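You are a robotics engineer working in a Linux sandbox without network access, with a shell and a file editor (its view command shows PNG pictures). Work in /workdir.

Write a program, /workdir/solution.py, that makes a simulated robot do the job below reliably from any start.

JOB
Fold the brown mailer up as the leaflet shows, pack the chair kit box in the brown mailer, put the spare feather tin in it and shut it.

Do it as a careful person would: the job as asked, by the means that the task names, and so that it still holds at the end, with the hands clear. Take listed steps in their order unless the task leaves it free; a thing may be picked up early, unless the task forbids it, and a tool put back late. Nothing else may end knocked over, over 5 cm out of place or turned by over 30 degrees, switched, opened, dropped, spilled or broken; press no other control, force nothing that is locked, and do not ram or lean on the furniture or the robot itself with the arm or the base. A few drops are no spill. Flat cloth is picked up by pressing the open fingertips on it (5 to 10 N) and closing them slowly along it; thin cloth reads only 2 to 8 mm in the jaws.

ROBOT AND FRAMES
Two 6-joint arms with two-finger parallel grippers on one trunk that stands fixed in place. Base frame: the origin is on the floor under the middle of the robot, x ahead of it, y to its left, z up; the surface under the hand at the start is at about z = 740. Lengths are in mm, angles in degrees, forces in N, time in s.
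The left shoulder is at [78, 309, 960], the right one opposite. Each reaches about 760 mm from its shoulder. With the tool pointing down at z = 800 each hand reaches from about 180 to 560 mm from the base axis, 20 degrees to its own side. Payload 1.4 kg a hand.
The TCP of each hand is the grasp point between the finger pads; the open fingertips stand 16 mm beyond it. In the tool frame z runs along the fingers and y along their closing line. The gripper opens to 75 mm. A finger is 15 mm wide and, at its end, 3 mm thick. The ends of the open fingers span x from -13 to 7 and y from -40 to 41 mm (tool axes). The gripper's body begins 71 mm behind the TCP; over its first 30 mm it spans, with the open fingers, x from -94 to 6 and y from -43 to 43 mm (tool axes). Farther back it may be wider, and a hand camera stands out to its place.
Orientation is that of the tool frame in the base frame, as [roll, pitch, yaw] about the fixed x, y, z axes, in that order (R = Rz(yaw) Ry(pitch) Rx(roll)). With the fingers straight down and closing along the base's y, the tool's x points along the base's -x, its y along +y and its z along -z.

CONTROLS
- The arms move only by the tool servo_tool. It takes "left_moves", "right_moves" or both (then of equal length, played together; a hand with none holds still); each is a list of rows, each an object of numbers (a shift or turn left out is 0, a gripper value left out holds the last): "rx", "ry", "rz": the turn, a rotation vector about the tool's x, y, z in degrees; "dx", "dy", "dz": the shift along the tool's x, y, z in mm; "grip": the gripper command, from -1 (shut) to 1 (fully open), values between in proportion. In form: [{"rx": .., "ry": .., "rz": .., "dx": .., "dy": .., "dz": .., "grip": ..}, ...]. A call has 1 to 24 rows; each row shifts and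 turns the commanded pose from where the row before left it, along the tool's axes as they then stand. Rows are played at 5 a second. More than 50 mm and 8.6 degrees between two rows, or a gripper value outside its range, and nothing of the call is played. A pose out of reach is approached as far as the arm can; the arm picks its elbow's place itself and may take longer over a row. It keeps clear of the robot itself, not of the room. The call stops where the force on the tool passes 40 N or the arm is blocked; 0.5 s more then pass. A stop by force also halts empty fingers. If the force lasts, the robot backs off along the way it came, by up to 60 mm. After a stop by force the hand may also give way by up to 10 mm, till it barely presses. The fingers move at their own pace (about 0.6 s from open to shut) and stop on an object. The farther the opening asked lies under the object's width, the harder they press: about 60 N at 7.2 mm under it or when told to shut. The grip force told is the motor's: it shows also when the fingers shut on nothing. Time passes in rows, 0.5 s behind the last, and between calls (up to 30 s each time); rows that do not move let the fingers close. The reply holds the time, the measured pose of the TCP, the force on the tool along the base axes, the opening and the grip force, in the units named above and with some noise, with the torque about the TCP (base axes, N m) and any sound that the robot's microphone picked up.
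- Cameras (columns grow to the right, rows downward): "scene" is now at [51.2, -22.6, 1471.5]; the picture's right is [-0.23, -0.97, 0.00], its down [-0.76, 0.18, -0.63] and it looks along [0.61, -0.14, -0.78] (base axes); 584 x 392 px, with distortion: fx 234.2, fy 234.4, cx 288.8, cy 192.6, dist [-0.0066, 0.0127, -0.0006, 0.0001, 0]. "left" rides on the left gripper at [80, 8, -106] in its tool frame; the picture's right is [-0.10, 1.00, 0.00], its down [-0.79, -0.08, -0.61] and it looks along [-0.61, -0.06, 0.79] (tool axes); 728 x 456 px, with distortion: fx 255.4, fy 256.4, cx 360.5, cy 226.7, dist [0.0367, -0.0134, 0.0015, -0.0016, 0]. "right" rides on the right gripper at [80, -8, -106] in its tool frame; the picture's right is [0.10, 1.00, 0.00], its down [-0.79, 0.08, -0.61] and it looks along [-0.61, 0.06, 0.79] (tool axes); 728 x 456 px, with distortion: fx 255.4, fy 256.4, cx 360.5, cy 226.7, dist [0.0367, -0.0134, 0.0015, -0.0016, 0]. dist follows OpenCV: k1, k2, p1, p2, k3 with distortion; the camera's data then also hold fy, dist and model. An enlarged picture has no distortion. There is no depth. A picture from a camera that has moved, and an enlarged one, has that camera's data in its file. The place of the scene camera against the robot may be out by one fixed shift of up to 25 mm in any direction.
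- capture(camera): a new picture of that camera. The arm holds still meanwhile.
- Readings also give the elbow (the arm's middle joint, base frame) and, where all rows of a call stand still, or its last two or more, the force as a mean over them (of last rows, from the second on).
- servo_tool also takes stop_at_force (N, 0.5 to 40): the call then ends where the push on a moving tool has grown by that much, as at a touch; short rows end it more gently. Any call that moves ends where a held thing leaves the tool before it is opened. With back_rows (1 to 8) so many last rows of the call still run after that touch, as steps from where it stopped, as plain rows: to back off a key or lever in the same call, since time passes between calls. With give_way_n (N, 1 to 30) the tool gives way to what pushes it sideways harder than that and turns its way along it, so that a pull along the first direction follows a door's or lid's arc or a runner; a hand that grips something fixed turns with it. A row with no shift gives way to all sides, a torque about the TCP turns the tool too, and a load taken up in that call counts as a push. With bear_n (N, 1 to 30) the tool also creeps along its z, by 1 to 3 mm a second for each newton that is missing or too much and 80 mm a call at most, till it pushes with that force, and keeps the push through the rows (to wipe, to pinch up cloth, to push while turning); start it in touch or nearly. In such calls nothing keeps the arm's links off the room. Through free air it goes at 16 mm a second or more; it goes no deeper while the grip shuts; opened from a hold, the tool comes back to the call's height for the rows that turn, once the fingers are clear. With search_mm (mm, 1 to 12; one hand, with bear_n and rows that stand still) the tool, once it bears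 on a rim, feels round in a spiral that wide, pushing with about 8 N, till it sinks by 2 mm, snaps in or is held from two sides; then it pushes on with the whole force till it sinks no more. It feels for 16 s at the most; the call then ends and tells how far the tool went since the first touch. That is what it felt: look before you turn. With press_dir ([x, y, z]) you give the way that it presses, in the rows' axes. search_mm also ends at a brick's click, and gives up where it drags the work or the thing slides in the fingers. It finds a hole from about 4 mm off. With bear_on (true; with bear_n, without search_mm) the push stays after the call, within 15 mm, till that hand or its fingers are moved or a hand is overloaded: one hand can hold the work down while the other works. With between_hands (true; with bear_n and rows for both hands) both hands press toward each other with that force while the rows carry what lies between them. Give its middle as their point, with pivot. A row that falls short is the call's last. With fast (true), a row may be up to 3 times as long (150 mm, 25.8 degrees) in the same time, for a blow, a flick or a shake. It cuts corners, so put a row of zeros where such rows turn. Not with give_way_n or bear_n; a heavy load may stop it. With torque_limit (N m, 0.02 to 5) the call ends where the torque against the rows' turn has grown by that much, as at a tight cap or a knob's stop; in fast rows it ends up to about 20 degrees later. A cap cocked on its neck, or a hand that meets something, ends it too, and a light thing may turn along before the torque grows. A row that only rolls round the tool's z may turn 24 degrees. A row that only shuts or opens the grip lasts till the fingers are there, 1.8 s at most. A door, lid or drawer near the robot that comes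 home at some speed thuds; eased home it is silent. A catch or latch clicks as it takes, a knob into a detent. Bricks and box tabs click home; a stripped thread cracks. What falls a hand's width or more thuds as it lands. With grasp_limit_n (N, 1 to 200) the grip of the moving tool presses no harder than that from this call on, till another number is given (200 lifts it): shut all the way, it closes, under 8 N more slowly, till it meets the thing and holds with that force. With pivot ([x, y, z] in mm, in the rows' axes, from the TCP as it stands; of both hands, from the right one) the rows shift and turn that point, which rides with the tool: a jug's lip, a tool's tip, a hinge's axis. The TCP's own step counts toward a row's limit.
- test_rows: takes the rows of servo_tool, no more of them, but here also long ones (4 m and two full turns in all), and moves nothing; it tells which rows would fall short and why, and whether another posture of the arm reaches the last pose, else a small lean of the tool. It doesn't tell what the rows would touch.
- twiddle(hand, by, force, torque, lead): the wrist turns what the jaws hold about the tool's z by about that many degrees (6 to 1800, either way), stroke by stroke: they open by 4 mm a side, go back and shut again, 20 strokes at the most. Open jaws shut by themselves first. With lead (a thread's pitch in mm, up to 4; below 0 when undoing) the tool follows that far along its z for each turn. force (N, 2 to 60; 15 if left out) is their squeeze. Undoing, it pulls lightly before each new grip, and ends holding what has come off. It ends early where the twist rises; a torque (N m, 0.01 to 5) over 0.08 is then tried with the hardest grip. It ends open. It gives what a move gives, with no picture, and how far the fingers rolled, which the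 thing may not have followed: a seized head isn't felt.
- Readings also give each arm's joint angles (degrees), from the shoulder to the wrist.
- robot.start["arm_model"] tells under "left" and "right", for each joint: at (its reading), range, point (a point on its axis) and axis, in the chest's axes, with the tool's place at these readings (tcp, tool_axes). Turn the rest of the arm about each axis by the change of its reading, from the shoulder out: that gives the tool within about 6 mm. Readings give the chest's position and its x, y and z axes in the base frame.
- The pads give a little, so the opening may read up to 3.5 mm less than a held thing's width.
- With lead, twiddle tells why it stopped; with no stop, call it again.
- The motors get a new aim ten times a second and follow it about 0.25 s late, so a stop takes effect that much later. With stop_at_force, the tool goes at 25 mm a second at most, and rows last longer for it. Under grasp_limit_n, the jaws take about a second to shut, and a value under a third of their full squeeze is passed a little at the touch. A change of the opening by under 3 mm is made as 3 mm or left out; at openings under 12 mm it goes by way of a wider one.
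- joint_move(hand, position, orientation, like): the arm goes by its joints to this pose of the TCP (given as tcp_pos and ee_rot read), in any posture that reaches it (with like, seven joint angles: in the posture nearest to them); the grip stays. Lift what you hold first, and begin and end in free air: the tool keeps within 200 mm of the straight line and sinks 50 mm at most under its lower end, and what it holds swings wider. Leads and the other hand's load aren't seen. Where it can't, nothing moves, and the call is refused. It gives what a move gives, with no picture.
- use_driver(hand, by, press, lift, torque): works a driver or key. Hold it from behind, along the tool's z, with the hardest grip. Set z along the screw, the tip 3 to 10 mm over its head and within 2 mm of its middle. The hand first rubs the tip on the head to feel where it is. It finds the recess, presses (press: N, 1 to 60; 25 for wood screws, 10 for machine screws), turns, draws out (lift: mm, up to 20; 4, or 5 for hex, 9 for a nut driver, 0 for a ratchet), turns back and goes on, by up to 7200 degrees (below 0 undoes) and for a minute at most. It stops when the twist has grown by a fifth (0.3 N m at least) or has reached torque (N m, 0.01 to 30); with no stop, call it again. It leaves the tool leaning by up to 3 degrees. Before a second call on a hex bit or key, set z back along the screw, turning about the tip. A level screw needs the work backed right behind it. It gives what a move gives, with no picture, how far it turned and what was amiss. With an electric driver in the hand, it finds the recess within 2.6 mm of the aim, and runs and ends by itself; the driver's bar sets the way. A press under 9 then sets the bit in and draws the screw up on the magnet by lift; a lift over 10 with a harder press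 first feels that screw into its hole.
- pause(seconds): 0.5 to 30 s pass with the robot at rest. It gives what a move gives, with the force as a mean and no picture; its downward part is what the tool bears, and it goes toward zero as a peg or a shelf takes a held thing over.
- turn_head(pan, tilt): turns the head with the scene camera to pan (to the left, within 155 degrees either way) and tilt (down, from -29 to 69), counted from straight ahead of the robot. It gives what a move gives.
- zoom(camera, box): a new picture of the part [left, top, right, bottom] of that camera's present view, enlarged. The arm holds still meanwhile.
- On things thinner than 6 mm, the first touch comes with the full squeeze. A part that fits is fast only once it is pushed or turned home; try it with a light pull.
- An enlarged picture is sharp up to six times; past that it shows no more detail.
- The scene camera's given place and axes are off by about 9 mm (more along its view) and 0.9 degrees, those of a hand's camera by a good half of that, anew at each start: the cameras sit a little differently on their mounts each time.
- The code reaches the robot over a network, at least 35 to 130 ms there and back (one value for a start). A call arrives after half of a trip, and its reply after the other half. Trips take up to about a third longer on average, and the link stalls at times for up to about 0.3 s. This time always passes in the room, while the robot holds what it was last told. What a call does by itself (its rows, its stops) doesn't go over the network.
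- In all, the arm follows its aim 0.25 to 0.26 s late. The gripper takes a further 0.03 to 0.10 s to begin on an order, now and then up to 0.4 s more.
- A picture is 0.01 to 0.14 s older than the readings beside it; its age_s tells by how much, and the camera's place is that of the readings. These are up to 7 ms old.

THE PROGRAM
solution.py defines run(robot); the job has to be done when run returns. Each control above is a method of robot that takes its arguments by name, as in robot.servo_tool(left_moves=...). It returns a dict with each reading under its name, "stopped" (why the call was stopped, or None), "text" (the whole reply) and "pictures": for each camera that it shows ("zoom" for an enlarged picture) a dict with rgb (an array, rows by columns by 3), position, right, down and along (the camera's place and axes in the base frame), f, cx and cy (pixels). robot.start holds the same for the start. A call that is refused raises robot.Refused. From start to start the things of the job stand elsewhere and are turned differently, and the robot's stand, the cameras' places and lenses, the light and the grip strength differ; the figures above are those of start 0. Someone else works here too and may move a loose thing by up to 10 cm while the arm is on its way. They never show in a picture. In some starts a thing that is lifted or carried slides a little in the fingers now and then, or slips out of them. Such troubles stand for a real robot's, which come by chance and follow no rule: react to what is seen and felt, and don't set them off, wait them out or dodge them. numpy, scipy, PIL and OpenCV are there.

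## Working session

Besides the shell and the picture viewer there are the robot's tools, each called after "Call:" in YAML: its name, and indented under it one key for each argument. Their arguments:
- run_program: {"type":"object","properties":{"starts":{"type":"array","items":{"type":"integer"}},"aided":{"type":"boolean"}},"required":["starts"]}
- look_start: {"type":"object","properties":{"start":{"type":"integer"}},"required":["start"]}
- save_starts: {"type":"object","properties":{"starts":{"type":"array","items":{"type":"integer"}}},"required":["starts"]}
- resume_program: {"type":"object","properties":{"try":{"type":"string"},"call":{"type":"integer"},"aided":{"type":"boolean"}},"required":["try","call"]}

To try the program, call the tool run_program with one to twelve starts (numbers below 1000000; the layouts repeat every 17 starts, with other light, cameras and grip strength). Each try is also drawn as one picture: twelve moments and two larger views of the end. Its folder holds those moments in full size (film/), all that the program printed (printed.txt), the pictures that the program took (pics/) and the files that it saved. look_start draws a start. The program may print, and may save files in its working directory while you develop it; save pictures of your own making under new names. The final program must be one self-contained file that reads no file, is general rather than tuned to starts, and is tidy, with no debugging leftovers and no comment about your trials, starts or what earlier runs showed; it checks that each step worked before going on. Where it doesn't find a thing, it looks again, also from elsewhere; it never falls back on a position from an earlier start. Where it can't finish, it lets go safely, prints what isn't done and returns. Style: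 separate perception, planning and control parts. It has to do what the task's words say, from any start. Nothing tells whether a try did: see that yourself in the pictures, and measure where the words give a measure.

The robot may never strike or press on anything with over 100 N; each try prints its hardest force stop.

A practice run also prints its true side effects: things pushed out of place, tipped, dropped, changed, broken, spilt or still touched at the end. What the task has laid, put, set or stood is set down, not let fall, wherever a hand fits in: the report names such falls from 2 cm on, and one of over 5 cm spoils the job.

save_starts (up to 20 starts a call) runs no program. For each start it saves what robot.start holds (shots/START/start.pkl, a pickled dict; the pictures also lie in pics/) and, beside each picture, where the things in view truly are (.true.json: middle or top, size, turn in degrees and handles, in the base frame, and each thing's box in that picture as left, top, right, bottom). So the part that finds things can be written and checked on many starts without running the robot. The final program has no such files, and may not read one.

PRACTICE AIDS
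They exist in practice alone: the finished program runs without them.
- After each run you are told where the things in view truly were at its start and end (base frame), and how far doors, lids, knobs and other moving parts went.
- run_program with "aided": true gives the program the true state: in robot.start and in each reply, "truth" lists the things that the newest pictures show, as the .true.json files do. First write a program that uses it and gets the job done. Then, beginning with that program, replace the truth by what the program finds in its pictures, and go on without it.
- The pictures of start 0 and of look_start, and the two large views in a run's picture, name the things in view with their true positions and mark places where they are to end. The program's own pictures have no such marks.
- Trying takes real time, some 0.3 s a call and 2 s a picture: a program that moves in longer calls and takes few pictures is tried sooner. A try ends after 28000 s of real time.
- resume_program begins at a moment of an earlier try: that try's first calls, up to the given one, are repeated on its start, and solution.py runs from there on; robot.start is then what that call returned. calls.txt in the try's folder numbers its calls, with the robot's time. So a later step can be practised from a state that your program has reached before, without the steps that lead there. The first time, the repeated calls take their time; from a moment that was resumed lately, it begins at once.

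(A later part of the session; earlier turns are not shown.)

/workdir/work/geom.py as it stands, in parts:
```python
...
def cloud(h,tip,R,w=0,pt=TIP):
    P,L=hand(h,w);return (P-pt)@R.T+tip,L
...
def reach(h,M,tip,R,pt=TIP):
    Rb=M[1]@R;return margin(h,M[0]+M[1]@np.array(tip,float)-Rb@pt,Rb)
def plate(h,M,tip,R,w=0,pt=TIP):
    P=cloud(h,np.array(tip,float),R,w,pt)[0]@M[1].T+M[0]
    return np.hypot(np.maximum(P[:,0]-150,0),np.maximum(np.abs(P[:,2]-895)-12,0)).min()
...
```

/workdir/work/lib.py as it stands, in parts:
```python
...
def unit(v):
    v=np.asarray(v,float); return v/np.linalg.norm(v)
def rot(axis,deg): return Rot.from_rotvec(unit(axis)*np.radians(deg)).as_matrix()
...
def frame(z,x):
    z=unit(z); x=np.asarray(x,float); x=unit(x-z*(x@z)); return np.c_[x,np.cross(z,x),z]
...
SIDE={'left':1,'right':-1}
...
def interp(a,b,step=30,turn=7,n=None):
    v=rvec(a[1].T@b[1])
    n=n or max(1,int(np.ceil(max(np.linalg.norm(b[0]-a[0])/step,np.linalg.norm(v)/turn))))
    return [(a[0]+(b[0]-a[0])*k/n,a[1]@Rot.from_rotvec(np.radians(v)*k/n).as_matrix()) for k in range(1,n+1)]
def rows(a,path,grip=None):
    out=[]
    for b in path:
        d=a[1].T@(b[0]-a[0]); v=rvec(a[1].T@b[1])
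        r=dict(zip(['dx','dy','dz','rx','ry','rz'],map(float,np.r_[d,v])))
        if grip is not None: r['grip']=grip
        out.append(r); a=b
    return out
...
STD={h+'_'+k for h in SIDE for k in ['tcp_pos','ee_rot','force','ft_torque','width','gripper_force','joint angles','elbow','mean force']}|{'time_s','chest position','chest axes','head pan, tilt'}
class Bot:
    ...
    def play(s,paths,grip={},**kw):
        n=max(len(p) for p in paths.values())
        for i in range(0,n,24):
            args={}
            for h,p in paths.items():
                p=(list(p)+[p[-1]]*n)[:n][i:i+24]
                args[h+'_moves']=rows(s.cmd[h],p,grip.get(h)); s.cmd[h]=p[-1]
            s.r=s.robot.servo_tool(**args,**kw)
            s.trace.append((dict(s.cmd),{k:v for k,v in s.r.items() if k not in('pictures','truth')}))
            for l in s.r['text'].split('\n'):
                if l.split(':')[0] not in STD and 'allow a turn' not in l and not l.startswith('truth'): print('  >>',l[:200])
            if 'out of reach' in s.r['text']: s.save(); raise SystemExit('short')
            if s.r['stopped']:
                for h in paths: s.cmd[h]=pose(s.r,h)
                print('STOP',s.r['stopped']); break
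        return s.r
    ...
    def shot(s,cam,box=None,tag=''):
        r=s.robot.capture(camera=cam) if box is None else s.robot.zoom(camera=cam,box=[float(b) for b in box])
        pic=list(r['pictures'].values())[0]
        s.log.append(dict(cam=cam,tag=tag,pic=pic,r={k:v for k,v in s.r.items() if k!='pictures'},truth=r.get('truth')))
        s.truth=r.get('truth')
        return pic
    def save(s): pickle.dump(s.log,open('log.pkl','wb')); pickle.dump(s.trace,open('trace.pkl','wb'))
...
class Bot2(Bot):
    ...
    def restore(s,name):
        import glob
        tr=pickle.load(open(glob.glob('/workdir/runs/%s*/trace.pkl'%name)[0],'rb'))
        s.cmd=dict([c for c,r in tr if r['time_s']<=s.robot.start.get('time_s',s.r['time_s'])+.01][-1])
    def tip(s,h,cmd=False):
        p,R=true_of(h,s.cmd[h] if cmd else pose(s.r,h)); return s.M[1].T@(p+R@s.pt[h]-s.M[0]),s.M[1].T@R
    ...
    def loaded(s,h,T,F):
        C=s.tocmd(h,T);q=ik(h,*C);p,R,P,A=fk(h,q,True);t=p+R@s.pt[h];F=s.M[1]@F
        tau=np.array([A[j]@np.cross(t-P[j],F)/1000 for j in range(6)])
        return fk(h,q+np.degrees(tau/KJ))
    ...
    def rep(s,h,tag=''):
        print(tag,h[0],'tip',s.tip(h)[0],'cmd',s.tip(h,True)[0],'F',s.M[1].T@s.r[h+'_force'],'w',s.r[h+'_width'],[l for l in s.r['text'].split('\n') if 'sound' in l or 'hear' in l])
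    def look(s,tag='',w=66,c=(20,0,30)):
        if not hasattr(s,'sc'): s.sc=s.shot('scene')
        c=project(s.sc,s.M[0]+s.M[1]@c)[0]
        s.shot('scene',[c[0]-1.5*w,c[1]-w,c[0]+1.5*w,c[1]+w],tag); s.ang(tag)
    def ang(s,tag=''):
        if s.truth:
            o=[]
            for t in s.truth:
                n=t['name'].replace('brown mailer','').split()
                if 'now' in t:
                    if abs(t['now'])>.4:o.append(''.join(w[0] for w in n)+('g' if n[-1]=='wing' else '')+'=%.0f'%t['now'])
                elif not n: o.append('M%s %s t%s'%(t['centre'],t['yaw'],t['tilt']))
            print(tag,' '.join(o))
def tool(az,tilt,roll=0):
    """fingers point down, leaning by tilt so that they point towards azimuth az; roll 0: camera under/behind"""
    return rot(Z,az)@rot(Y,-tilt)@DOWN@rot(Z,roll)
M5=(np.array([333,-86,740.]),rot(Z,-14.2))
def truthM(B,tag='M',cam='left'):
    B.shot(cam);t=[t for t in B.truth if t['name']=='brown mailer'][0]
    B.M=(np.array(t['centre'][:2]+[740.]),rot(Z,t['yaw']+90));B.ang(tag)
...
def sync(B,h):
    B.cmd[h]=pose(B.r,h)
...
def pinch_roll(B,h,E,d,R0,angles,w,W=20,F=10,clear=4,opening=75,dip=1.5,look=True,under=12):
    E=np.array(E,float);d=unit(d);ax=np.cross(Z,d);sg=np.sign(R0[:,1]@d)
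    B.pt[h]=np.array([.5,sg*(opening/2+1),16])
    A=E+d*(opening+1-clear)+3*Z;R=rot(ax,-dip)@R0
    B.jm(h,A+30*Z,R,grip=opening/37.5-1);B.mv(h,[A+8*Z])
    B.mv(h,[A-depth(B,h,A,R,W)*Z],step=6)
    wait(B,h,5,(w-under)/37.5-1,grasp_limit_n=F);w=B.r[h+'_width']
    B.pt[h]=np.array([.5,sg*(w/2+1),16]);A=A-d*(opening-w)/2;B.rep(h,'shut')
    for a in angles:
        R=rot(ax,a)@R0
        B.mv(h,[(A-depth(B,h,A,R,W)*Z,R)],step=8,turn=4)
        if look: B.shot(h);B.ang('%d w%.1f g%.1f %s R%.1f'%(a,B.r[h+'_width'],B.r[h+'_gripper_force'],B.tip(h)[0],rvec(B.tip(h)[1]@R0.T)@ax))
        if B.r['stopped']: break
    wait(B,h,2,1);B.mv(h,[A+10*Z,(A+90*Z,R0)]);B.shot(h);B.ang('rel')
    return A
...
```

```bash
cd /workdir; cat work/geom.py work/vis.py work/e1.py work/last.sh work/mont.py; ls start0/pics runs/045_start5 runs/045_start5/pics runs/045_start5/film; cat runs/045_start5/printed.txt; nproc
```

```text
from lib import *
from scipy.spatial import cKDTree, ConvexHull
def surf(V,step):
    V=np.array(V,float);out=[]
    for s in ConvexHull(V).simplices:
        a,b,c=V[s];n=int(max(np.linalg.norm(b-a),np.linalg.norm(c-a),np.linalg.norm(c-b))/step)+1
        i,j=np.mgrid[:n+1,:n+1];m=i+j<=n
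        out.append(a+np.outer(i[m]/n,b-a)+np.outer(j[m]/n,c-a))
    P=np.vstack(out);return P[np.unique(np.round(P/step*1.3),axis=0,return_index=True)[1]]
def box(x,y,z): return [(a,b,c) for a in x for b in y for c in z]
SEC=[(16,-5,2.5),(-11,-26,7),(-32,-46,15),(-43,-66,19),(-49,-93,22),(-65,-93,25)]
FING=np.vstack([surf([(x,y,z) for z,x0,t in (a,b) for x in (x0,6) for y in (0,t)],2.5) for a,b in zip(SEC,SEC[1:])])
BODY=np.vstack([surf(box((-94,6),(-43,43),(-65,-101)),5),surf(box((-80,-8),(-36,36),(-101,-200)),6)])
def cam(h): return np.vstack([surf(np.array(box((-21,21),(-21,21),(-24,0)))@np.array([[-.79,0,-.61],[0,1,0],[-.61,0,.79]])+[80,8*SIDE[h],-106],5),surf(box((-8,75),(-12,12),(-110,-122)),6)])
CAM={h:cam(h) for h in SIDE}
def hand(h,w):
    P=[FING+[0,w/2,0],FING*[1,-1,1]-[0,w/2,0],BODY,CAM[h]]
    return np.vstack(P),np.repeat(['f+','f-','body','cam'],[len(p) for p in P])
def fill(poly,step=2.5):
    poly=np.array(poly,np.float32);lo,hi=poly.min(0),poly.max(0)
    G=np.mgrid[lo[0]:hi[0]:step,lo[1]:hi[1]:step].reshape(2,-1).T
    G=[g for g in G if cv2.pointPolygonTest(poly,(float(g[0]),float(g[1])),False)>0]
    for a,b in zip(poly,np.roll(poly,-1,0)): G+=list(np.linspace(a,b,int(np.linalg.norm(b-a)/1.5)+2))
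    return np.c_[G,np.full(len(G),1.5)]
def rect(u0,u1,v0,v1): return [(u0,v0),(u1,v0),(u1,v1),(u0,v1)]
PAN={'base':(fill(rect(-51.5,51.5,-103.3,103.3)),None,None,None),
 'fw':(fill(rect(-116.4,-51.5,-100,100)),'base',(-51.5,0,1.5),Y),'bw':(fill(rect(51.5,116.5,-100,100)),'base',(51.5,0,1.5),-Y),
 'l':(fill(rect(116.5,216.3,-92.3,92.3)),'bw',(116.5,0,1.5),-Y),
 'tf':(fill([(216.3,87.2),(251.8,87.2),(268.5,80.4),(275.3,63.9),(275.3,-63.9),(268.5,-80.4),(251.8,-87.2),(216.3,-87.2)]),'l',(216.3,0,1.5),-Y)}
for n,s in (('l',1),('r',-1)):
    m=lambda P:fill([(u,s*v) for u,v in P]);ear=[(54.9,100),(114.5,100),(113,121.7),(98.3,146.8),(59.1,146.8),(54.9,141)]
    PAN[n+'fe']=(m([(-u,v) for u,v in ear]),'fw',(0,100*s,1.5),s*X);PAN[n+'be']=(m(ear),'bw',(0,100*s,1.5),s*X)
    PAN[n+'ow']=(m(rect(-52.8,52.8,103.3,168.4)),'base',(0,103.3*s,1.5),s*X)
    PAN[n+'wt']=(m(rect(-48.5,48.5,168.4,175.2)),n+'ow',(0,168.4*s,1.5),s*X)
    PAN[n+'iw']=(m([(-48.5,175.2),(48.5,175.2),(45.7,237.2),(10,237.2),(8.2,240.5),(-8.2,240.5),(-10,237.2),(-45.7,237.2)]),n+'wt',(0,175.2*s,1.5),s*X)
    PAN[n+'wg']=(m([(120.4,92.3),(120.4,100),(124.7,110.6),(130.4,119.5),(137.6,128.1),(147.8,137.4),(161.7,147.7),(190.1,147.7),(209.4,92.3)]),'l',(0,92.3*s,1.5),s*X)
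def xf(n,ang):
    P,par,c,ax=PAN[n]
    if par is None: return np.zeros(3),np.eye(3)
    t,R=xf(par,ang);Q=rot(ax,ang.get(n,0));c=np.array(c,float)
    return t+R@(c-Q@c),R@Q
def at(n,ang,p):
    t,R=xf(n,ang);return t+R@np.array(p,float)
TREE={n:cKDTree(PAN[n][0]) for n in PAN}
def cloud(h,tip,R,w=0,pt=TIP):
    P,L=hand(h,w);return (P-pt)@R.T+tip,L
def clear(h,tip,R,ang,w=0,pt=TIP,lim=8):
    P,L=cloud(h,np.array(tip,float),R,w,pt);o=[]
    for n in PAN:
        t,Q=xf(n,ang);d=TREE[n].query((P-t)@Q,distance_upper_bound=lim+1.5)[0]-1.5
        for l in ('f+','f-','body','cam'):
            k=np.where(L==l)[0];i=k[d[k].argmin()]
            if d[i]<lim:o.append('%s/%s %.0f@%.0f'%(n,l,d[i],16-((P[i]-tip)@R+pt)[2]))
    for l in ('body','cam'):
        if P[L==l][:,2].min()<lim:o.append('table/%s %.0f'%(l,P[L==l][:,2].min()))
    return o
def between(a,b): return cKDTree(a[0]).query(b[0])[0].min()
def reach(h,M,tip,R,pt=TIP):
    Rb=M[1]@R;return margin(h,M[0]+M[1]@np.array(tip,float)-Rb@pt,Rb)
def plate(h,M,tip,R,w=0,pt=TIP):
    P=cloud(h,np.array(tip,float),R,w,pt)[0]@M[1].T+M[0]
    return np.hypot(np.maximum(P[:,0]-150,0),np.maximum(np.abs(P[:,2]-895)-12,0)).min()
MS=(np.array([350,-215,740.]),np.eye(3))
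from scipy import ndimage as ndi
from scipy.optimize import least_squares
HALF=[(-105.7,0),(-107.1,5.4),(-111,9.4),(-116.4,10.9),(-116.4,100),(-114.5,100),(-113,121.7),(-98.3,146.8),(-59.1,146.8),(-52.8,146.8),(-52.8,168.4),(-48.5,168.4),(-45.7,237.2),(-10,237.2),(-8.2,240.5),(8.2,240.5),(10,237.2),(45.7,237.2),(48.5,168.4),(52.8,168.4),(52.8,146.8),(59.1,146.8),(98.3,146.8),(113,121.7),(114.5,100),(120.4,100),(124.7,110.6),(130.4,119.5),(137.6,128.1),(147.8,137.4),(161.7,147.7),(190.1,147.7),(209.4,92.3),(216.3,92.3),(216.3,87.2),(251.8,87.2),(260.8,85.4),(268.5,80.4),(273.5,72.8),(275.3,63.9)]
OUTLINE=np.array(HALF+[(u,-v) for u,v in HALF[:0:-1]])
def edge_samples(poly,step=5,least=9):
    P=[];N=[]
    sgn=np.sign(np.sum(poly[:,0]*np.roll(poly[:,1],-1)-poly[:,1]*np.roll(poly[:,0],-1)))
    for a,b in zip(poly,np.roll(poly,-1,0)):
        l=np.linalg.norm(b-a)
        if l<least: continue
        d=(b-a)/l
        for t in np.linspace(3,l-3,max(2,int(l/step))): P.append(a+d*t);N.append(sgn*np.array([d[1],-d[0]]))
    return np.c_[P,np.zeros(len(P))],np.c_[N,np.zeros(len(P))]
EP,EN=edge_samples(OUTLINE)
def sample(im,px): return cv2.remap(im,px[...,0].astype(np.float32),px[...,1].astype(np.float32),cv2.INTER_LINEAR,borderValue=np.nan)
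def brownness(rgb,grey):
    im=rgb.astype(np.float32)/grey.astype(np.float32)
    return im[...,0]-im[...,2],im.mean(2)
def find_edges(F,Lum,px,n,reach):
    ts=np.arange(-reach-4,reach+4.01,.5)
    S=px[:,None]+n[:,None]*ts[None,:,None]
    f=sample(F,S);l=sample(Lum,S);c=f/(l+.05)
    k=6
    score=np.minimum(c[:,:-2*k],.5)-np.maximum(c[:,2*k:],0)
    ok=(c[:,:-2*k]>.25)&(np.abs(c[:,2*k:])<.18)&(l[:,2*k:]>.5*l[:,:-2*k])
    g=(f[:,k-2:-k-2]-f[:,k+2:f.shape[1]-k+2])/(l[:,:-2*k]+.05)
    g=np.nan_to_num(np.where(ok,g,0)); tt=ts[k:-k]
    i=np.argmax(g*(1-.5*np.abs(tt)/(reach+1)),1); j=np.arange(len(px))
    good=g[j,i]>.08
    hi=f[j,i];lo=f[j,i+2*k]
    seg=np.stack([f[j,i+m] for m in range(2*k+1)],1)
    fr=np.clip((seg-lo[:,None])/(hi-lo+1e-6)[:,None],0,1)
    t=ts[i]+.5*(fr.sum(1)-.5)
    return good&np.isfinite(t),np.nan_to_num(t)
def apply(T,P): return P@T[1].T+T[0]
def fit_pose(pic,T,F,Lum,reaches=(40,25,15,8,4,3),P=EP,N=EN):
    for reach in reaches:
        W=apply(T,P);front=(W-pic['position'])@pic['along']>.35*np.linalg.norm(W-pic['position'],axis=1)
        px=project(pic,W);n=project(pic,apply(T,P+N))-px;tg=project(pic,apply(T,P+np.cross(N,Z)))-px
        m=np.c_[tg[:,1],-tg[:,0]];m/=np.linalg.norm(m,axis=1)[:,None];m*=np.sign((m*n).sum(1))[:,None]
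        good,t=find_edges(F,Lum,px,m,reach);good&=front
        tgt=(px+m*t[:,None])[good];mg=m[good];c=pic['position']
        def moved(x):
            R=Rot.from_rotvec(np.radians(x[3:])).as_matrix(); return R@(T[0]-c)+c+x[:3],R@T[1]
        def res(x): return np.r_[((project(pic,apply(moved(x),P[good]))-tgt)*mg).sum(1),x*.01*reach]
        s=least_squares(res,np.zeros(6),loss='cauchy',f_scale=max(.5,reach/6));T=moved(s.x)
    e=s.fun[:-6]
    return T,good.sum(),np.median(np.abs(e)),tgt
def table_grey(rgb):
    im=rgb.reshape(-1,3).astype(float);l=im.mean(1);c=(im[:,0]-im[:,2])/(l+1)
    m=(l>80)&(l<190)&(c<.15)
    return np.median(im[m],0)
def run(robot):
    B=Bot2(robot,M5);B.restore('042');h='right';truthM(B,cam=h)
    R=rot(Y,-8)@tool(90,22,0);B.pt[h]=TIP;v=-25;c=[-51.5,v,1.5]
    B.mv(h,[([-118,v,70],R)],grip=-1)
    hold(B,'left',[30,10,3],rot(Y,8)@tool(-90,32,0),F=(-1.5,0,0));B.rep('left')
    B.mv(h,[[-119,v,40],[-118,v,8]])
    for lean,A in ((8,[19,22,26,32,40,50]),(15,[60,70,80,90]),(25,[100,110,120,130]),(30,[140,150,160,170]),(30,[180,190,200])):
        sweep(B,h,c,-X,rot(Y,-lean)@tool(90,22,0),A,lap=16);B.rep(h);B.shot(h);B.ang(A[-1])
    B.look('down');B.rep('left')
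    B.mv(h,[[-5,v,30],[-30,v,60],[-60,v,90]],step=15);B.shot(h);B.ang('rel')
    wait(B,h,20);B.look('later')
    B.save()
#!/bin/bash
# usage: last.sh [cols] [scale] : montage of the newest run's pictures
d=$(ls -d /workdir/runs/*/ | sort | tail -1); echo $d; tail -1 $d/calls.txt; date
python3 /workdir/work/mont.py /workdir/work/m1.png ${1:-3} ${2:-0.8} $(ls $d/pics/*.png | grep -v -e /000_ -e _scene)
import sys, numpy as np
from PIL import Image, ImageDraw
def mont(files,out,cols=3,scale=1.0,labels=None):
    ims=[Image.open(f).convert('RGB') if isinstance(f,str) else Image.fromarray(f) for f in files]
    ims=[i.resize((int(i.width*scale),int(i.height*scale)),Image.LANCZOS) for i in ims]
    w=max(i.width for i in ims);h=max(i.height for i in ims)
    rows=(len(ims)+cols-1)//cols
    M=Image.new('RGB',(w*cols,h*rows))
    for k,i in enumerate(ims):
        M.paste(i,((k%cols)*w,(k//cols)*h))
        l=labels[k] if labels else (files[k][-30:] if isinstance(files[k],str) else str(k))
        ImageDraw.Draw(M).text(((k%cols)*w+3,(k//cols)*h+3),l,fill=(255,255,0))
    M.save(out)
if __name__=='__main__':
    mont(sys.argv[4:],sys.argv[1],int(sys.argv[2]),float(sys.argv[3]))
runs/045_start5:
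calls.txt
film
film.png
log.pkl
pics
printed.txt
solution.py
trace.pkl

runs/045_start5/film:
00_59s.png
01_65s.png
02_65s.png
03_72s.png
04_72s.png
05_78s.png
06_78s.png
07_80s.png
08_80s.png
09_87s.png
10_87s.png
11_87s.png

runs/045_start5/pics:
057_right.json
057_right.png
058_right.json
058_right.png
067_right.json
067_right.png
069_right.json
069_right.png
071_right.json
071_right.png
074_right.json
074_right.png
076_right.json
076_right.png
077_scene.json
077_scene.png
078_zoom.json
078_zoom.png
080_right.json
080_right.png
083_zoom.json
083_zoom.png

start0/pics:
000_left.json
000_left.png
000_right.json
000_right.png
000_scene.json
000_scene.png
M M[378.0, -129.0, 742.0] -94.0 t0 fw=18 rfe=1 row=1
 l tip [29.6  8.2  2.2] cmd [  1.3  37.6 -66.4] F [ 0.9  3.3 19. ] w 0.0 []
 r tip [-95.7 -29.2  33.4] cmd [-67.1 -13.2  48.7] F [-4.6 -1.1 -2.9] w 0.0 []
50 M[381.0, -132.0, 742.0] -94.0 t0 fw=42 rfe=1
 r tip [-73.5 -37.2  43.8] cmd [-28.7 -17.7  64.7] F [-9.  -2.6  4.6] w 0.0 []
90 M[389.0, -136.0, 741.0] -91.0 t0 fw=56 rfe=1
 r tip [-54.1 -43.   20.1] cmd [-14.8 -26.9  41.9] F [-9.3 -2.8  6.5] w 0.0 []
130 M[409.0, -140.0, 741.0] -88.0 t0 fw=50 rfe=1
  >> stops so far: 1, the hardest at 40 N
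  >> stopped in row 6 (right hand): the force on the tool passed its limit at 40 N (the readings are from after the stop); the commanded pose is now the measured one
STOP stopped in row 6 (right hand): the force on the tool passed its limit at 40 N (the readings are from after the stop); the commanded pose is now the measured one
 r tip [-46.6 -43.2   4.4] cmd [-46.6 -43.2   4.4] F [-1.7  1.7  3.1] w 0.0 []
170 M[421.0, -142.0, 745.0] -86.0 t3 fw=40 bw=2 rfe=1 l=1
  >> stops so far: 2, the hardest at 57 N
  >> stopped in row 4 (right hand): the force on the tool passed its limit at 57 N (the readings are from after the stop); the commanded pose is now the measured one
STOP stopped in row 4 (right hand): the force on the tool passed its limit at 57 N (the readings are from after the stop); the commanded pose is now the measured one
 r tip [-51.9 -45.8   3.5] cmd [-51.9 -45.8   3.5] F [-3.8 -0.4  4.7] w 0.0 []
200 M[421.0, -142.0, 746.0] -86.0 t3 fw=33 bw=2 rfe=1 l=1
down M[421.0, -142.0, 746.0] -86.0 t3 fw=33 bw=2 rfe=1 l=1
 l tip [62.  -0.9  9.8] cmd [  1.3  37.6 -66.4] F [-0.7  1.1  0.2] w 0.0 []
  >> stops so far: 2, the hardest at 57 N
rel M[422.0, -136.0, 742.0] -87.0 t0 fw=27 rfe=1
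  >> stops so far: 2, the hardest at 57 N
later M[422.0, -136.0, 742.0] -87.0 t0 fw=27
2
```

View /workdir/start0/pics/000_scene.png

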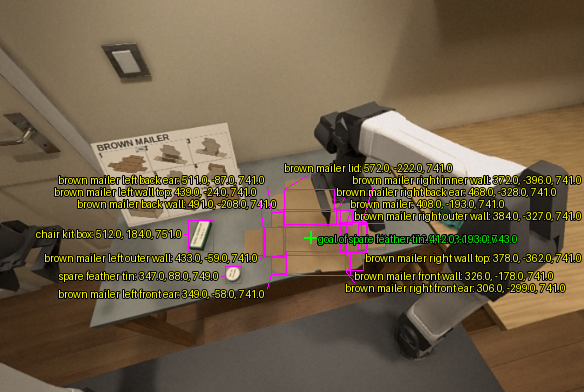

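```bash
cd /workdir; python3 work/mont.py work/m1.png 3 0.75 runs/045_start5/pics/0{67,69,71,74}_right.png runs/045_start5/pics/078_zoom.png runs/045_start5/pics/083_zoom.png; python3 -c "
from PIL import Image
print(Image.open('runs/045_start5/film.png').size, Image.open('runs/045_start5/film/01_65s.png').size)"
```

```text
(1280, 1000) (640, 400)
```

View /workdir/work/m1.png

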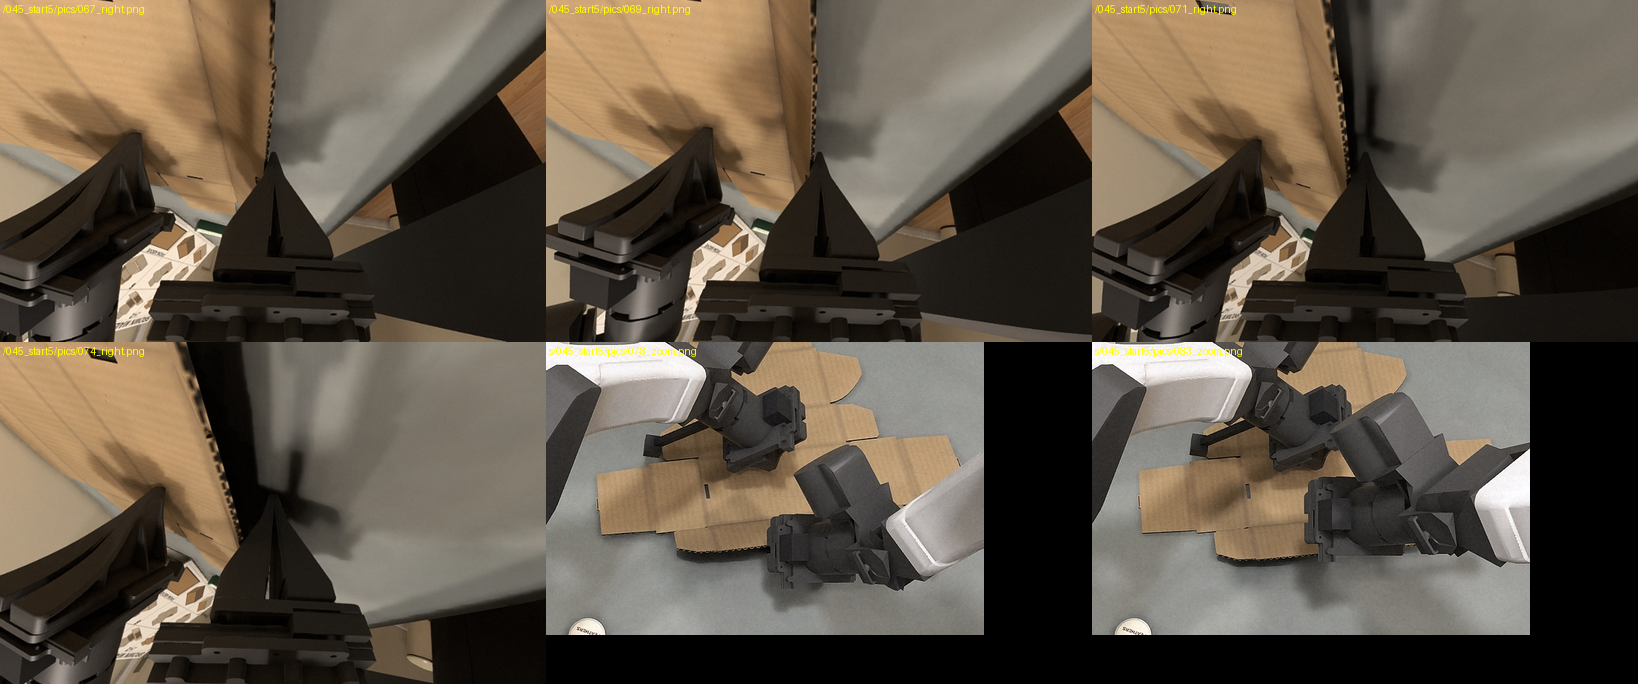

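View /workdir/runs/045_start5/film.png

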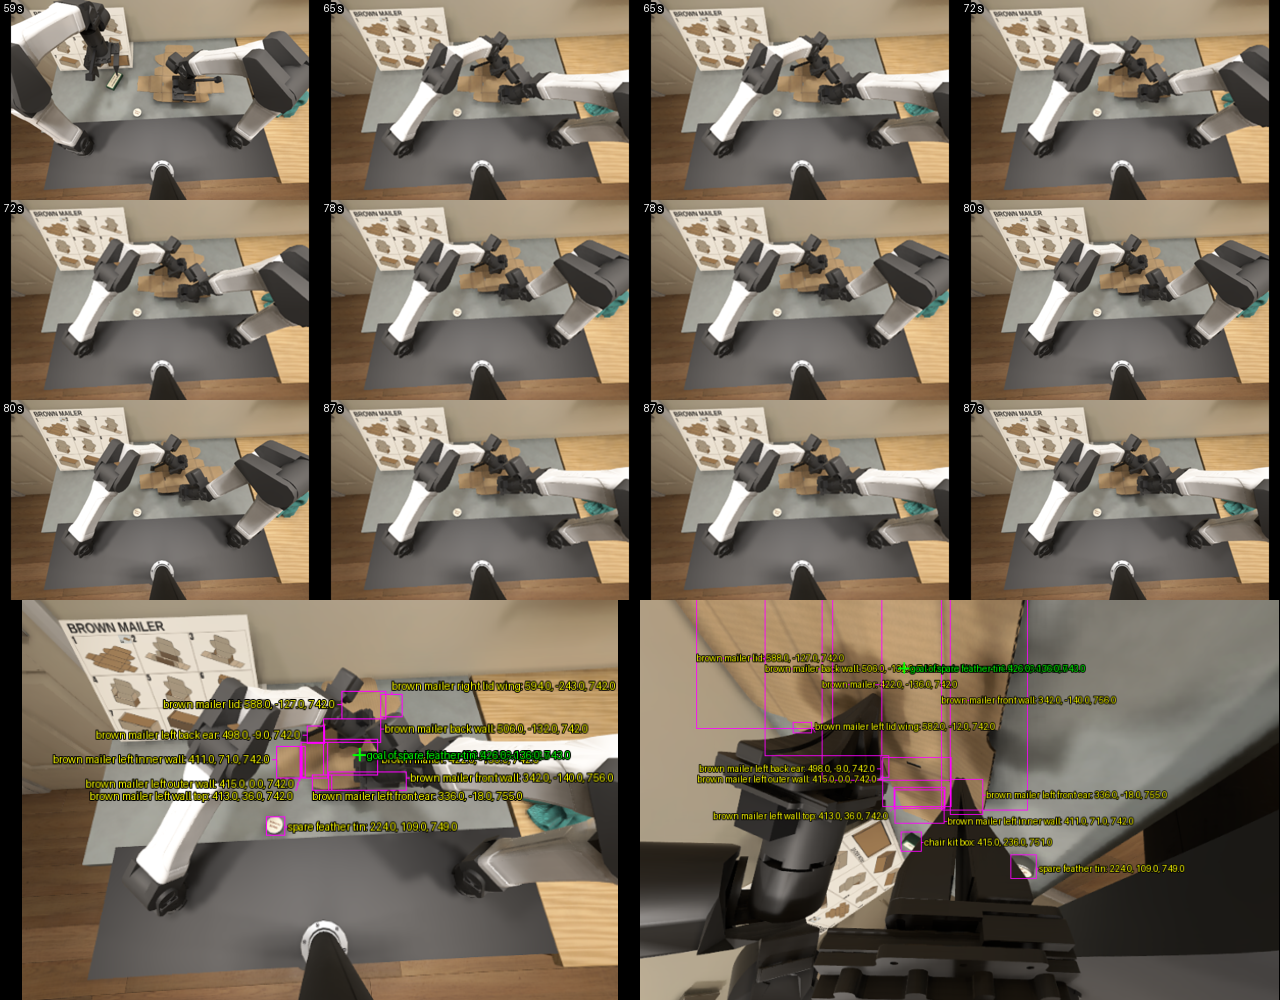

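```bash
cd /workdir
cat > work/t.py <<'E'
from geom import *
def clampR(e,ax,g,flip):
    z=-np.sin(np.radians(g))*e+np.cos(np.radians(g))*ax
    n=np.cross(ax,e); x=np.cross(n,z)*flip
    return frame(z,x)
for x0,y0 in((378,-129),(340,-200)):
  M=(np.array([x0,y0,740.]),rot(Z,-4))
  for h in SIDE:
    for g in (45,60,75,90,105,120,135):
      for flip in (1,-1):
        o=[]
        for a in (35,45,55,90,120,135,150,160):
            e=np.array([-np.cos(np.radians(a)),0,np.sin(np.radians(a))]);R=clampR(e,Y,g,flip);tip=np.array([-51.5,40*SIDE[h],1.5])+43*e
            low=cloud(h,tip,R,3)[0][:,2].min()
            o.append((reach(h,M,tip,R),plate(h,M,tip,R),low))
        o=np.array(o)
        if (o[2:5,0]>0).all(): print(x0,h,g,flip,'camz%.1f'%R[2,0],' '.join('%4.0f/%3.0f/%3.0f'%tuple(k) for k in o))
E
cd work; python3 t.py
```

```text
378 left 120 1 camz-0.2   36/  0/ 21   43/  0/ 27   48/ 18/ 32   66/134/ 42   18/202/ 34  -99/232/ 27  -99/244/ 18  -99/250/ -1
378 left 135 1 camz-0.2   13/  0/ 21   28/  0/ 26   37/ 22/ 31   56/136/ 41   36/198/ 32   18/225/ 18  -99/244/  3  -99/250/ -8
378 right 45 1 camz0.2  -30/ 12/-15   -1/ 11/ -5    8/ 26/  4   30/123/ 24   30/170/  9   18/181/ -5   -0/194/-19  -12/203/-27
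378 right 60 1 camz0.2  -54/  0/  4  -15/  0/ 18    1/  7/ 31   22/126/ 42   24/173/ 34   11/193/ 18   -9/213/ -3  -23/226/-16
378 right 60 -1 camz-0.2  -40/  0/ 21   -5/  0/ 27    1/  6/ 32   39/127/ 42   27/190/ 34    4/221/ 27  -23/239/ 18  -99/245/ -1
378 right 75 -1 camz-0.1    3/  0/ 22    5/  0/ 28   11/ 10/ 33   46/128/ 43   21/195/ 36   -2/228/ 28  -99/240/ 19  -99/246/  2
378 right 90 -1 camz-0.0   17/  0/ 23   20/  0/ 29   25/ 12/ 34   51/131/ 44   13/199/ 37  -10/230/ 29  -99/240/ 20  -99/247/  4
378 right 105 -1 camz0.1   32/  0/ 22   37/  0/ 28   40/ 15/ 33   40/132/ 43    5/196/ 36  -19/224/ 28  -99/240/ 13  -99/246/ -6
340 left 120 1 camz-0.2   51/  0/ 21   60/  0/ 27   64/  0/ 32   64/ 96/ 42   15/164/ 34  -99/195/ 27  -99/212/ 18  -99/218/ -1
340 left 135 1 camz-0.2   26/  0/ 21   39/  0/ 26   50/  0/ 31   62/ 98/ 41   39/161/ 32   28/188/ 18  -99/211/  3  -99/218/ -8
340 right 45 1 camz0.2    9/  3/-15   10/  0/ -5   14/  0/  4   36/ 85/ 24   29/136/  9   15/149/ -5    0/161/-19   -9/170/-27
340 right 90 -1 camz-0.0   -0/  0/ 23    1/  0/ 29    6/  0/ 34   38/ 93/ 44   22/161/ 37    3/194/ 29  -18/208/ 20  -37/215/  4
340 right 105 -1 camz0.1   18/  0/ 22   17/  0/ 28   20/  0/ 33   46/ 94/ 43   18/159/ 36    0/187/ 28  -20/208/ 13  -39/214/ -6
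340 right 120 -1 camz0.2   31/  0/  4   35/  0/ 18   36/  0/ 31   39/ 96/ 42   12/154/ 34   -3/173/ 18  -21/193/ -3  -37/207/-16
340 right 135 -1 camz0.2   33/  0/-15   38/  0/ -5   41/  5/  4   27/ 99/ 24    6/152/  9   -7/163/ -5  -21/175/-19  -32/184/-27/workdir/work/lib.py:32: RuntimeWarning: invalid value encountered in arccos
  e=np.degrees(np.arccos((L1*L1+L2*L2-d*d)/(2*L1*L2))); b=np.degrees(np.arccos((L1*L1+d*d-L2*L2)/(2*L1*d)))
```

```bash
cd /workdir
cat >> work/cal.py <<'E'
def sind(a): return np.sin(np.radians(a))
def cosd(a): return np.cos(np.radians(a))
def gval(w): return float(np.clip(w/37.5-1,-1,1))
def playg(B,h,path,grips,**kw):
    for i in range(0,len(path),24):
        R=rows(B.cmd[h],path[i:i+24]);B.cmd[h]=path[i:i+24][-1]
        for r,g in zip(R,grips[i:]): r['grip']=g
        B.r=B.robot.servo_tool(**{h+'_moves':R},**kw);B.trace.append((dict(B.cmd),{k:v for k,v in B.r.items() if k not in('pictures','truth')}))
        for l in B.r['text'].split('\n'):
            if l.split(':')[0] not in STD and 'allow a turn' not in l and not l.startswith('truth'): print('  >>',l[:200])
        if B.r['stopped']: sync(B,h);break
def fold_over(B,h,C,d,R0,a,w0,keys,L=65,W=20,F=10,look=True):
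    """C on crease, d inward; keys: (lean, wall angle)"""
    C=np.array(C,float);d=unit(d);ax=np.cross(Z,d);sg=np.sign(R0[:,1]@d);A=C+a*d+3*Z
    def width(lam,phi):
        return a*cosd(lam)+L*cosd(phi-lam)+1.5 if phi-lam<=90 else a*sind(phi)/sind(phi-lam)
    def at(lam,w,f,up=0):
        B.pt[h]=np.array([.5,sg*(w/2+1),16]);return B.loaded(h,(A+up*Z,rot(ax,lam)@R0),-f*Z)
    B.play({h:interp(B.cmd[h],at(0,w0,0,80))},{h:gval(w0)})
    B.play({h:interp(B.cmd[h],at(0,w0,0,6))+interp(at(0,w0,0,6),at(0,w0,W),8)});B.rep(h,'press')
    lam,w=0,w0
    for group in keys:
        path=[];gr=[]
        for l2,phi in group:
            w2=width(l2,phi);n=max(2,int(np.ceil(max(abs(l2-lam)/4.5,abs(w2-w)/4))))
            for k in range(1,n+1):
                wk=w+(w2-w)*k/n;path.append(at(lam+(l2-lam)*k/n,wk,W));gr.append(gval(wk-3))
            lam,w=l2,w2
        playg(B,h,path,gr,grasp_limit_n=F)
        if look: B.shot(h);B.ang('%s w%.1f/%.1f g%.1f %s'%(group[-1],w,B.r[h+'_width'],B.r[h+'_gripper_force'],B.tip(h)[0]))
    n=8;path=[at(lam*(1-k/n),w+(w0-w)*min(1,k/6),W*(1-max(0,k-4)/4)) for k in range(1,n+1)]
    playg(B,h,path,[gval(w+(w0-w)*min(1,k/6)) for k in range(1,n+1)])
    B.play({h:interp(B.cmd[h],at(0,w0,0,80))});B.shot(h);B.ang('rel')
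    return [t['now'] for t in B.truth if t['name']=='brown mailer front wall'][0]
def updM(B):
    t=[t for t in B.truth if t['name']=='brown mailer'][0]
    B.M=(np.array(t['centre'][:2]+[740.]),rot(Z,t['yaw']+90))
E
cat > work/e1.py <<'E'
def run(robot):
    B=Bot2(robot,M5);B.restore('042');h='right';truthM(B,cam=h)
    R0=tool(90,10,0);C=[-51.5,-35,0];phi=18
    for k in range(4):
        a=min(42,75-5-65*cosd(phi));w0=min(75,a+65*cosd(phi)+12)
        s=65*sind(phi);b=np.degrees(np.arcsin(min(1,(s+a*sind(45))/65)))
        if phi>55: keys=[[(0,85)],[(25,115)],[(45,135)],[(45,165)]]
        elif b>48: keys=[[(0,phi+3),(45,45+b)],[(45,135)],[(45,160)]]
        else: keys=[[(0,phi+3)],[(45,45+b)]]
        print('pass',phi,a,b)
        phi=fold_over(B,h,C,X,R0,a,w0,keys);updM(B);B.save()
        if phi>84:break
    B.look('end');B.save()
E
cat > work/mk.sh <<'E'
cd /workdir; cat work/base.py work/cal.py > work/lib.py; cat work/lib.py work/e1.py > solution.py; python3 -c "import ast;ast.parse(open('solution.py').read())"
E
bash work/mk.sh
```

```text
(no output)
```

Call:
resume_program:
  try: "042_start5"
  call: 44
  aided: true

```text
start 5: the program ran to its end; ended at 106 s after 39 calls; force stops 0; side effects: none; picture: runs/046_start5/film.png
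truly, at the start (base frame, mm): brown mailer middle [333.0, -86.0, 741.0], turned -104.0 degrees; chair kit box middle [415.0, 236.0, 751.0], turned 153.0 degrees; brown mailer inside top [337.0, -87.0, 743.0], turned -104.0 degrees; spare feather tin middle [224.0, 109.0, 749.0], turned 68.0 degrees; brown mailer front wall middle [252.0, -66.0, 741.0], turned to 0.0 degrees (shut 90.0, open 0.0); brown mailer back wall middle [415.0, -107.0, 741.0], turned to -0.0 degrees (shut 90.0, open 0.0); brown mailer left inner wall middle [384.0, 114.0, 741.0], turned to -0.0 degrees (shut 90.0, open 0.0); brown mailer right outer wall middle [300.0, -218.0, 741.0], turned to -0.0 degrees (shut 90.0, open 0.0); brown mailer right front ear middle [223.0, -185.0, 741.0], turned to -0.0 degrees (shut 90.0, open 0.0); brown mailer right back ear middle [383.0, -225.0, 741.0], turned to 0.0 degrees (shut 90.0, open 0.0); brown mailer left wall top middle [375.0, 81.0, 741.0], turned to -0.0 degrees (shut 90.0, open 0.0); brown mailer right wall top middle [291.0, -253.0, 741.0], turned to -0.0 degrees (shut 90.0, open 0.0); brown mailer left outer wall middle [366.0, 46.0, 741.0], turned to -0.0 degrees (shut 90.0, open 0.0); brown mailer left front ear middle [283.0, 53.0, 741.0], turned to -0.0 degrees (shut 90.0, open 0.0); brown mailer left back ear middle [443.0, 13.0, 741.0], turned to 0.0 degrees (shut 90.0, open 0.0); brown mailer lid middle [495.0, -127.0, 741.0], turned to -0.0 degrees (shut 90.0, open 0.0)
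truly, at the end (base frame, mm): brown mailer middle [377.0, -129.0, 742.0], turned -94.0 degrees; chair kit box middle [415.0, 236.0, 751.0], turned 153.0 degrees; brown mailer inside top [381.0, -129.0, 743.0], turned -94.0 degrees; spare feather tin middle [224.0, 109.0, 749.0], turned 68.0 degrees; brown mailer front wall middle [295.0, -123.0, 752.0], turned to 19.2 degrees (shut 90.0, open 0.0); brown mailer right front ear middle [287.0, -245.0, 752.0], turned to 0.7 degrees (shut 90.0, open 0.0); brown mailer right outer wall middle [367.0, -265.0, 742.0], turned to 0.3 degrees (shut 90.0, open 0.0); brown mailer left front ear middle [306.0, -1.0, 752.0], turned to 0.0 degrees (shut 90.0, open 0.0); brown mailer right wall top middle [364.0, -301.0, 742.0], turned to -0.1 degrees (shut 90.0, open 0.0); brown mailer back wall middle [461.0, -136.0, 742.0], turned to -0.0 degrees (shut 90.0, open 0.0); brown mailer right back ear middle [450.0, -258.0, 742.0], turned to 0.2 degrees (shut 90.0, open 0.0); brown mailer right inner wall middle [361.0, -335.0, 742.0], turned to 0.0 degrees (shut 90.0, open 0.0); brown mailer left outer wall middle [387.0, 6.0, 742.0], turned to 0.1 degrees (shut 90.0, open 0.0); brown mailer left wall top middle [390.0, 42.0, 742.0], turned to -0.1 degrees (shut 90.0, open 0.0); brown mailer left back ear middle [469.0, -13.0, 742.0], turned to 0.1 degrees (shut 90.0, open 0.0); brown mailer left inner wall middle [393.0, 77.0, 742.0], turned to -0.0 degrees (shut 90.0, open 0.0)
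truly, parts that move: brown mailer front wall turns from 90 (shut) to 0 (open) degrees: 0 at the start, 0 to 24.6 on the way, 19.2 at the end; brown mailer back wall turns from 90 (shut) to 0 (open) degrees: -0 at the start, -0 to -0 on the way, -0 at the end; brown mailer left inner wall turns from 90 (shut) to 0 (open) degrees: -0 at the start, -0 to -0 on the way, -0 at the end; brown mailer right outer wall turns from 90 (shut) to 0 (open) degrees: -0 at the start, -0 to 0.7 on the way, 0.3 at the end; brown mailer right front ear turns from 90 (shut) to 0 (open) degrees: -0 at the start, -0 to 0.8 on the way, 0.7 at the end; brown mailer right back ear turns from 90 (shut) to 0 (open) degrees: 0 at the start, 0 to 0.2 on the way, 0.2 at the end; brown mailer left wall top turns from 90 (shut) to 0 (open) degrees: -0 at the start, -0.1 to -0 on the way, -0.1 at the end; brown mailer right wall top turns from 90 (shut) to 0 (open) degrees: -0 at the start, -0.1 to -0 on the way, -0.1 at the end
M M[378.0, -129.0, 742.0] -94.0 t0 fw=18 rfe=1 row=1
pass 18 8.18132644081502 23.454338226688776
press r tip [-51.8 -38.4   0.9] cmd [-90.7 -65.8 -25.8] F [-3.5  2.5 22.8] w 74.2 []
(0, 21) w70.4/67.7 g0.1 [-51.  -38.1   0.9] M[377.0, -129.0, 742.0] -94.0 t0 fw=18 rfe=1 row=1
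(45, np.float64(68.45433822668878)) w66.9/63.7 g0.0 [-46.2 -38.3  -0.9] M[377.0, -129.0, 741.0] -94.0 t0 fw=20 rfe=1 row=1
rel M[377.0, -129.0, 742.0] -94.0 t0 fw=20 rfe=1 row=1
pass 20.4 9.076670683027054 26.571432342195862
press r tip [-50.7 -38.4   1. ] cmd [-89.8 -65.8 -25.8] F [-4.4  2.5 23.2] w 73.1 []
(0, 23.4) w70.2/66.6 g0.1 [-50.1 -38.2   0.7] M[377.0, -129.0, 742.0] -94.0 t0 fw=20 rfe=1 row=0
(45, np.float64(71.57143234219586)) w66.1/62.3 g0.0 [-45.4 -38.8  -1.2] M[376.0, -129.0, 742.0] -94.0 t0 fw=20 rfe=1 row=0
rel M[376.0, -129.0, 742.0] -94.0 t0 fw=20 rfe=1 row=0
pass 20.4 9.076670683027054 26.571432342195862
press r tip [-49.9 -38.4   0.6] cmd [-89.6 -65.8 -25.7] F [-4.5 -0.6 25.9] w 73.4 []
(0, 23.4) w70.2/66.2 g0.1 [-49.9 -39.    0.5] M[376.0, -129.0, 741.0] -94.0 t0 fw=20 rfe=1
(45, np.float64(71.57143234219586)) w66.1/61.6 g0.0 [-45.4 -37.2  -1.2] M[376.0, -129.0, 742.0] -94.0 t0 fw=21 rfe=1
rel M[376.0, -129.0, 742.0] -94.0 t0 fw=21 rfe=1
pass 21.1 9.358020236343215 27.50323197999943
press r tip [-49.  -37.6   0.7] cmd [-89.4 -65.8 -25.7] F [-3.  -0.4 24.1] w 73.1 []
(0, 24.1) w70.2/66.2 g0.1 [-48.5 -37.5   0.8] M[375.0, -129.0, 741.0] -94.0 t0 fw=21 rfe=1
(45, np.float64(72.50323197999943)) w65.8/62.3 g0.0 [-47.  -38.1  -0.9] M[377.0, -129.0, 741.0] -94.0 t0 fw=25 rfe=1
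rel M[377.0, -129.0, 742.0] -94.0 t0 fw=19 rfe=1
end M[377.0, -129.0, 742.0] -94.0 t0 fw=19 rfe=1
```

```bash
cd /workdir; python3 - <<'E'
s=open('work/cal.py').read()
s=s.replace("interp(B.cmd[h],at(0,w0,0,6))+interp(at(0,w0,0,6),at(0,w0,W),8)}","interp(B.cmd[h],at(0,w0,0,6))+[at(0,w0,0,0),at(0,w0,0,-5),at(0,w0,1,-6)]+interp(at(0,w0,1,-6),at(0,w0,W),8)}")
s=s.replace("gr.append(gval(wk-3))","gr.append(gval(wk-under))").replace("W=20,F=10,look=True):\n    \"\"\"C on","W=20,F=10,look=True,under=12):\n    \"\"\"C on")
open('work/cal.py','w').write(s)
s=open('work/e1.py').read()
s=s.replace("45+b)","round(45+b))").replace("phi+3","round(phi+3)").replace("range(4)","range(5)")
open('work/e1.py','w').write(s)
E
bash work/mk.sh
```

```text
(no output)
```

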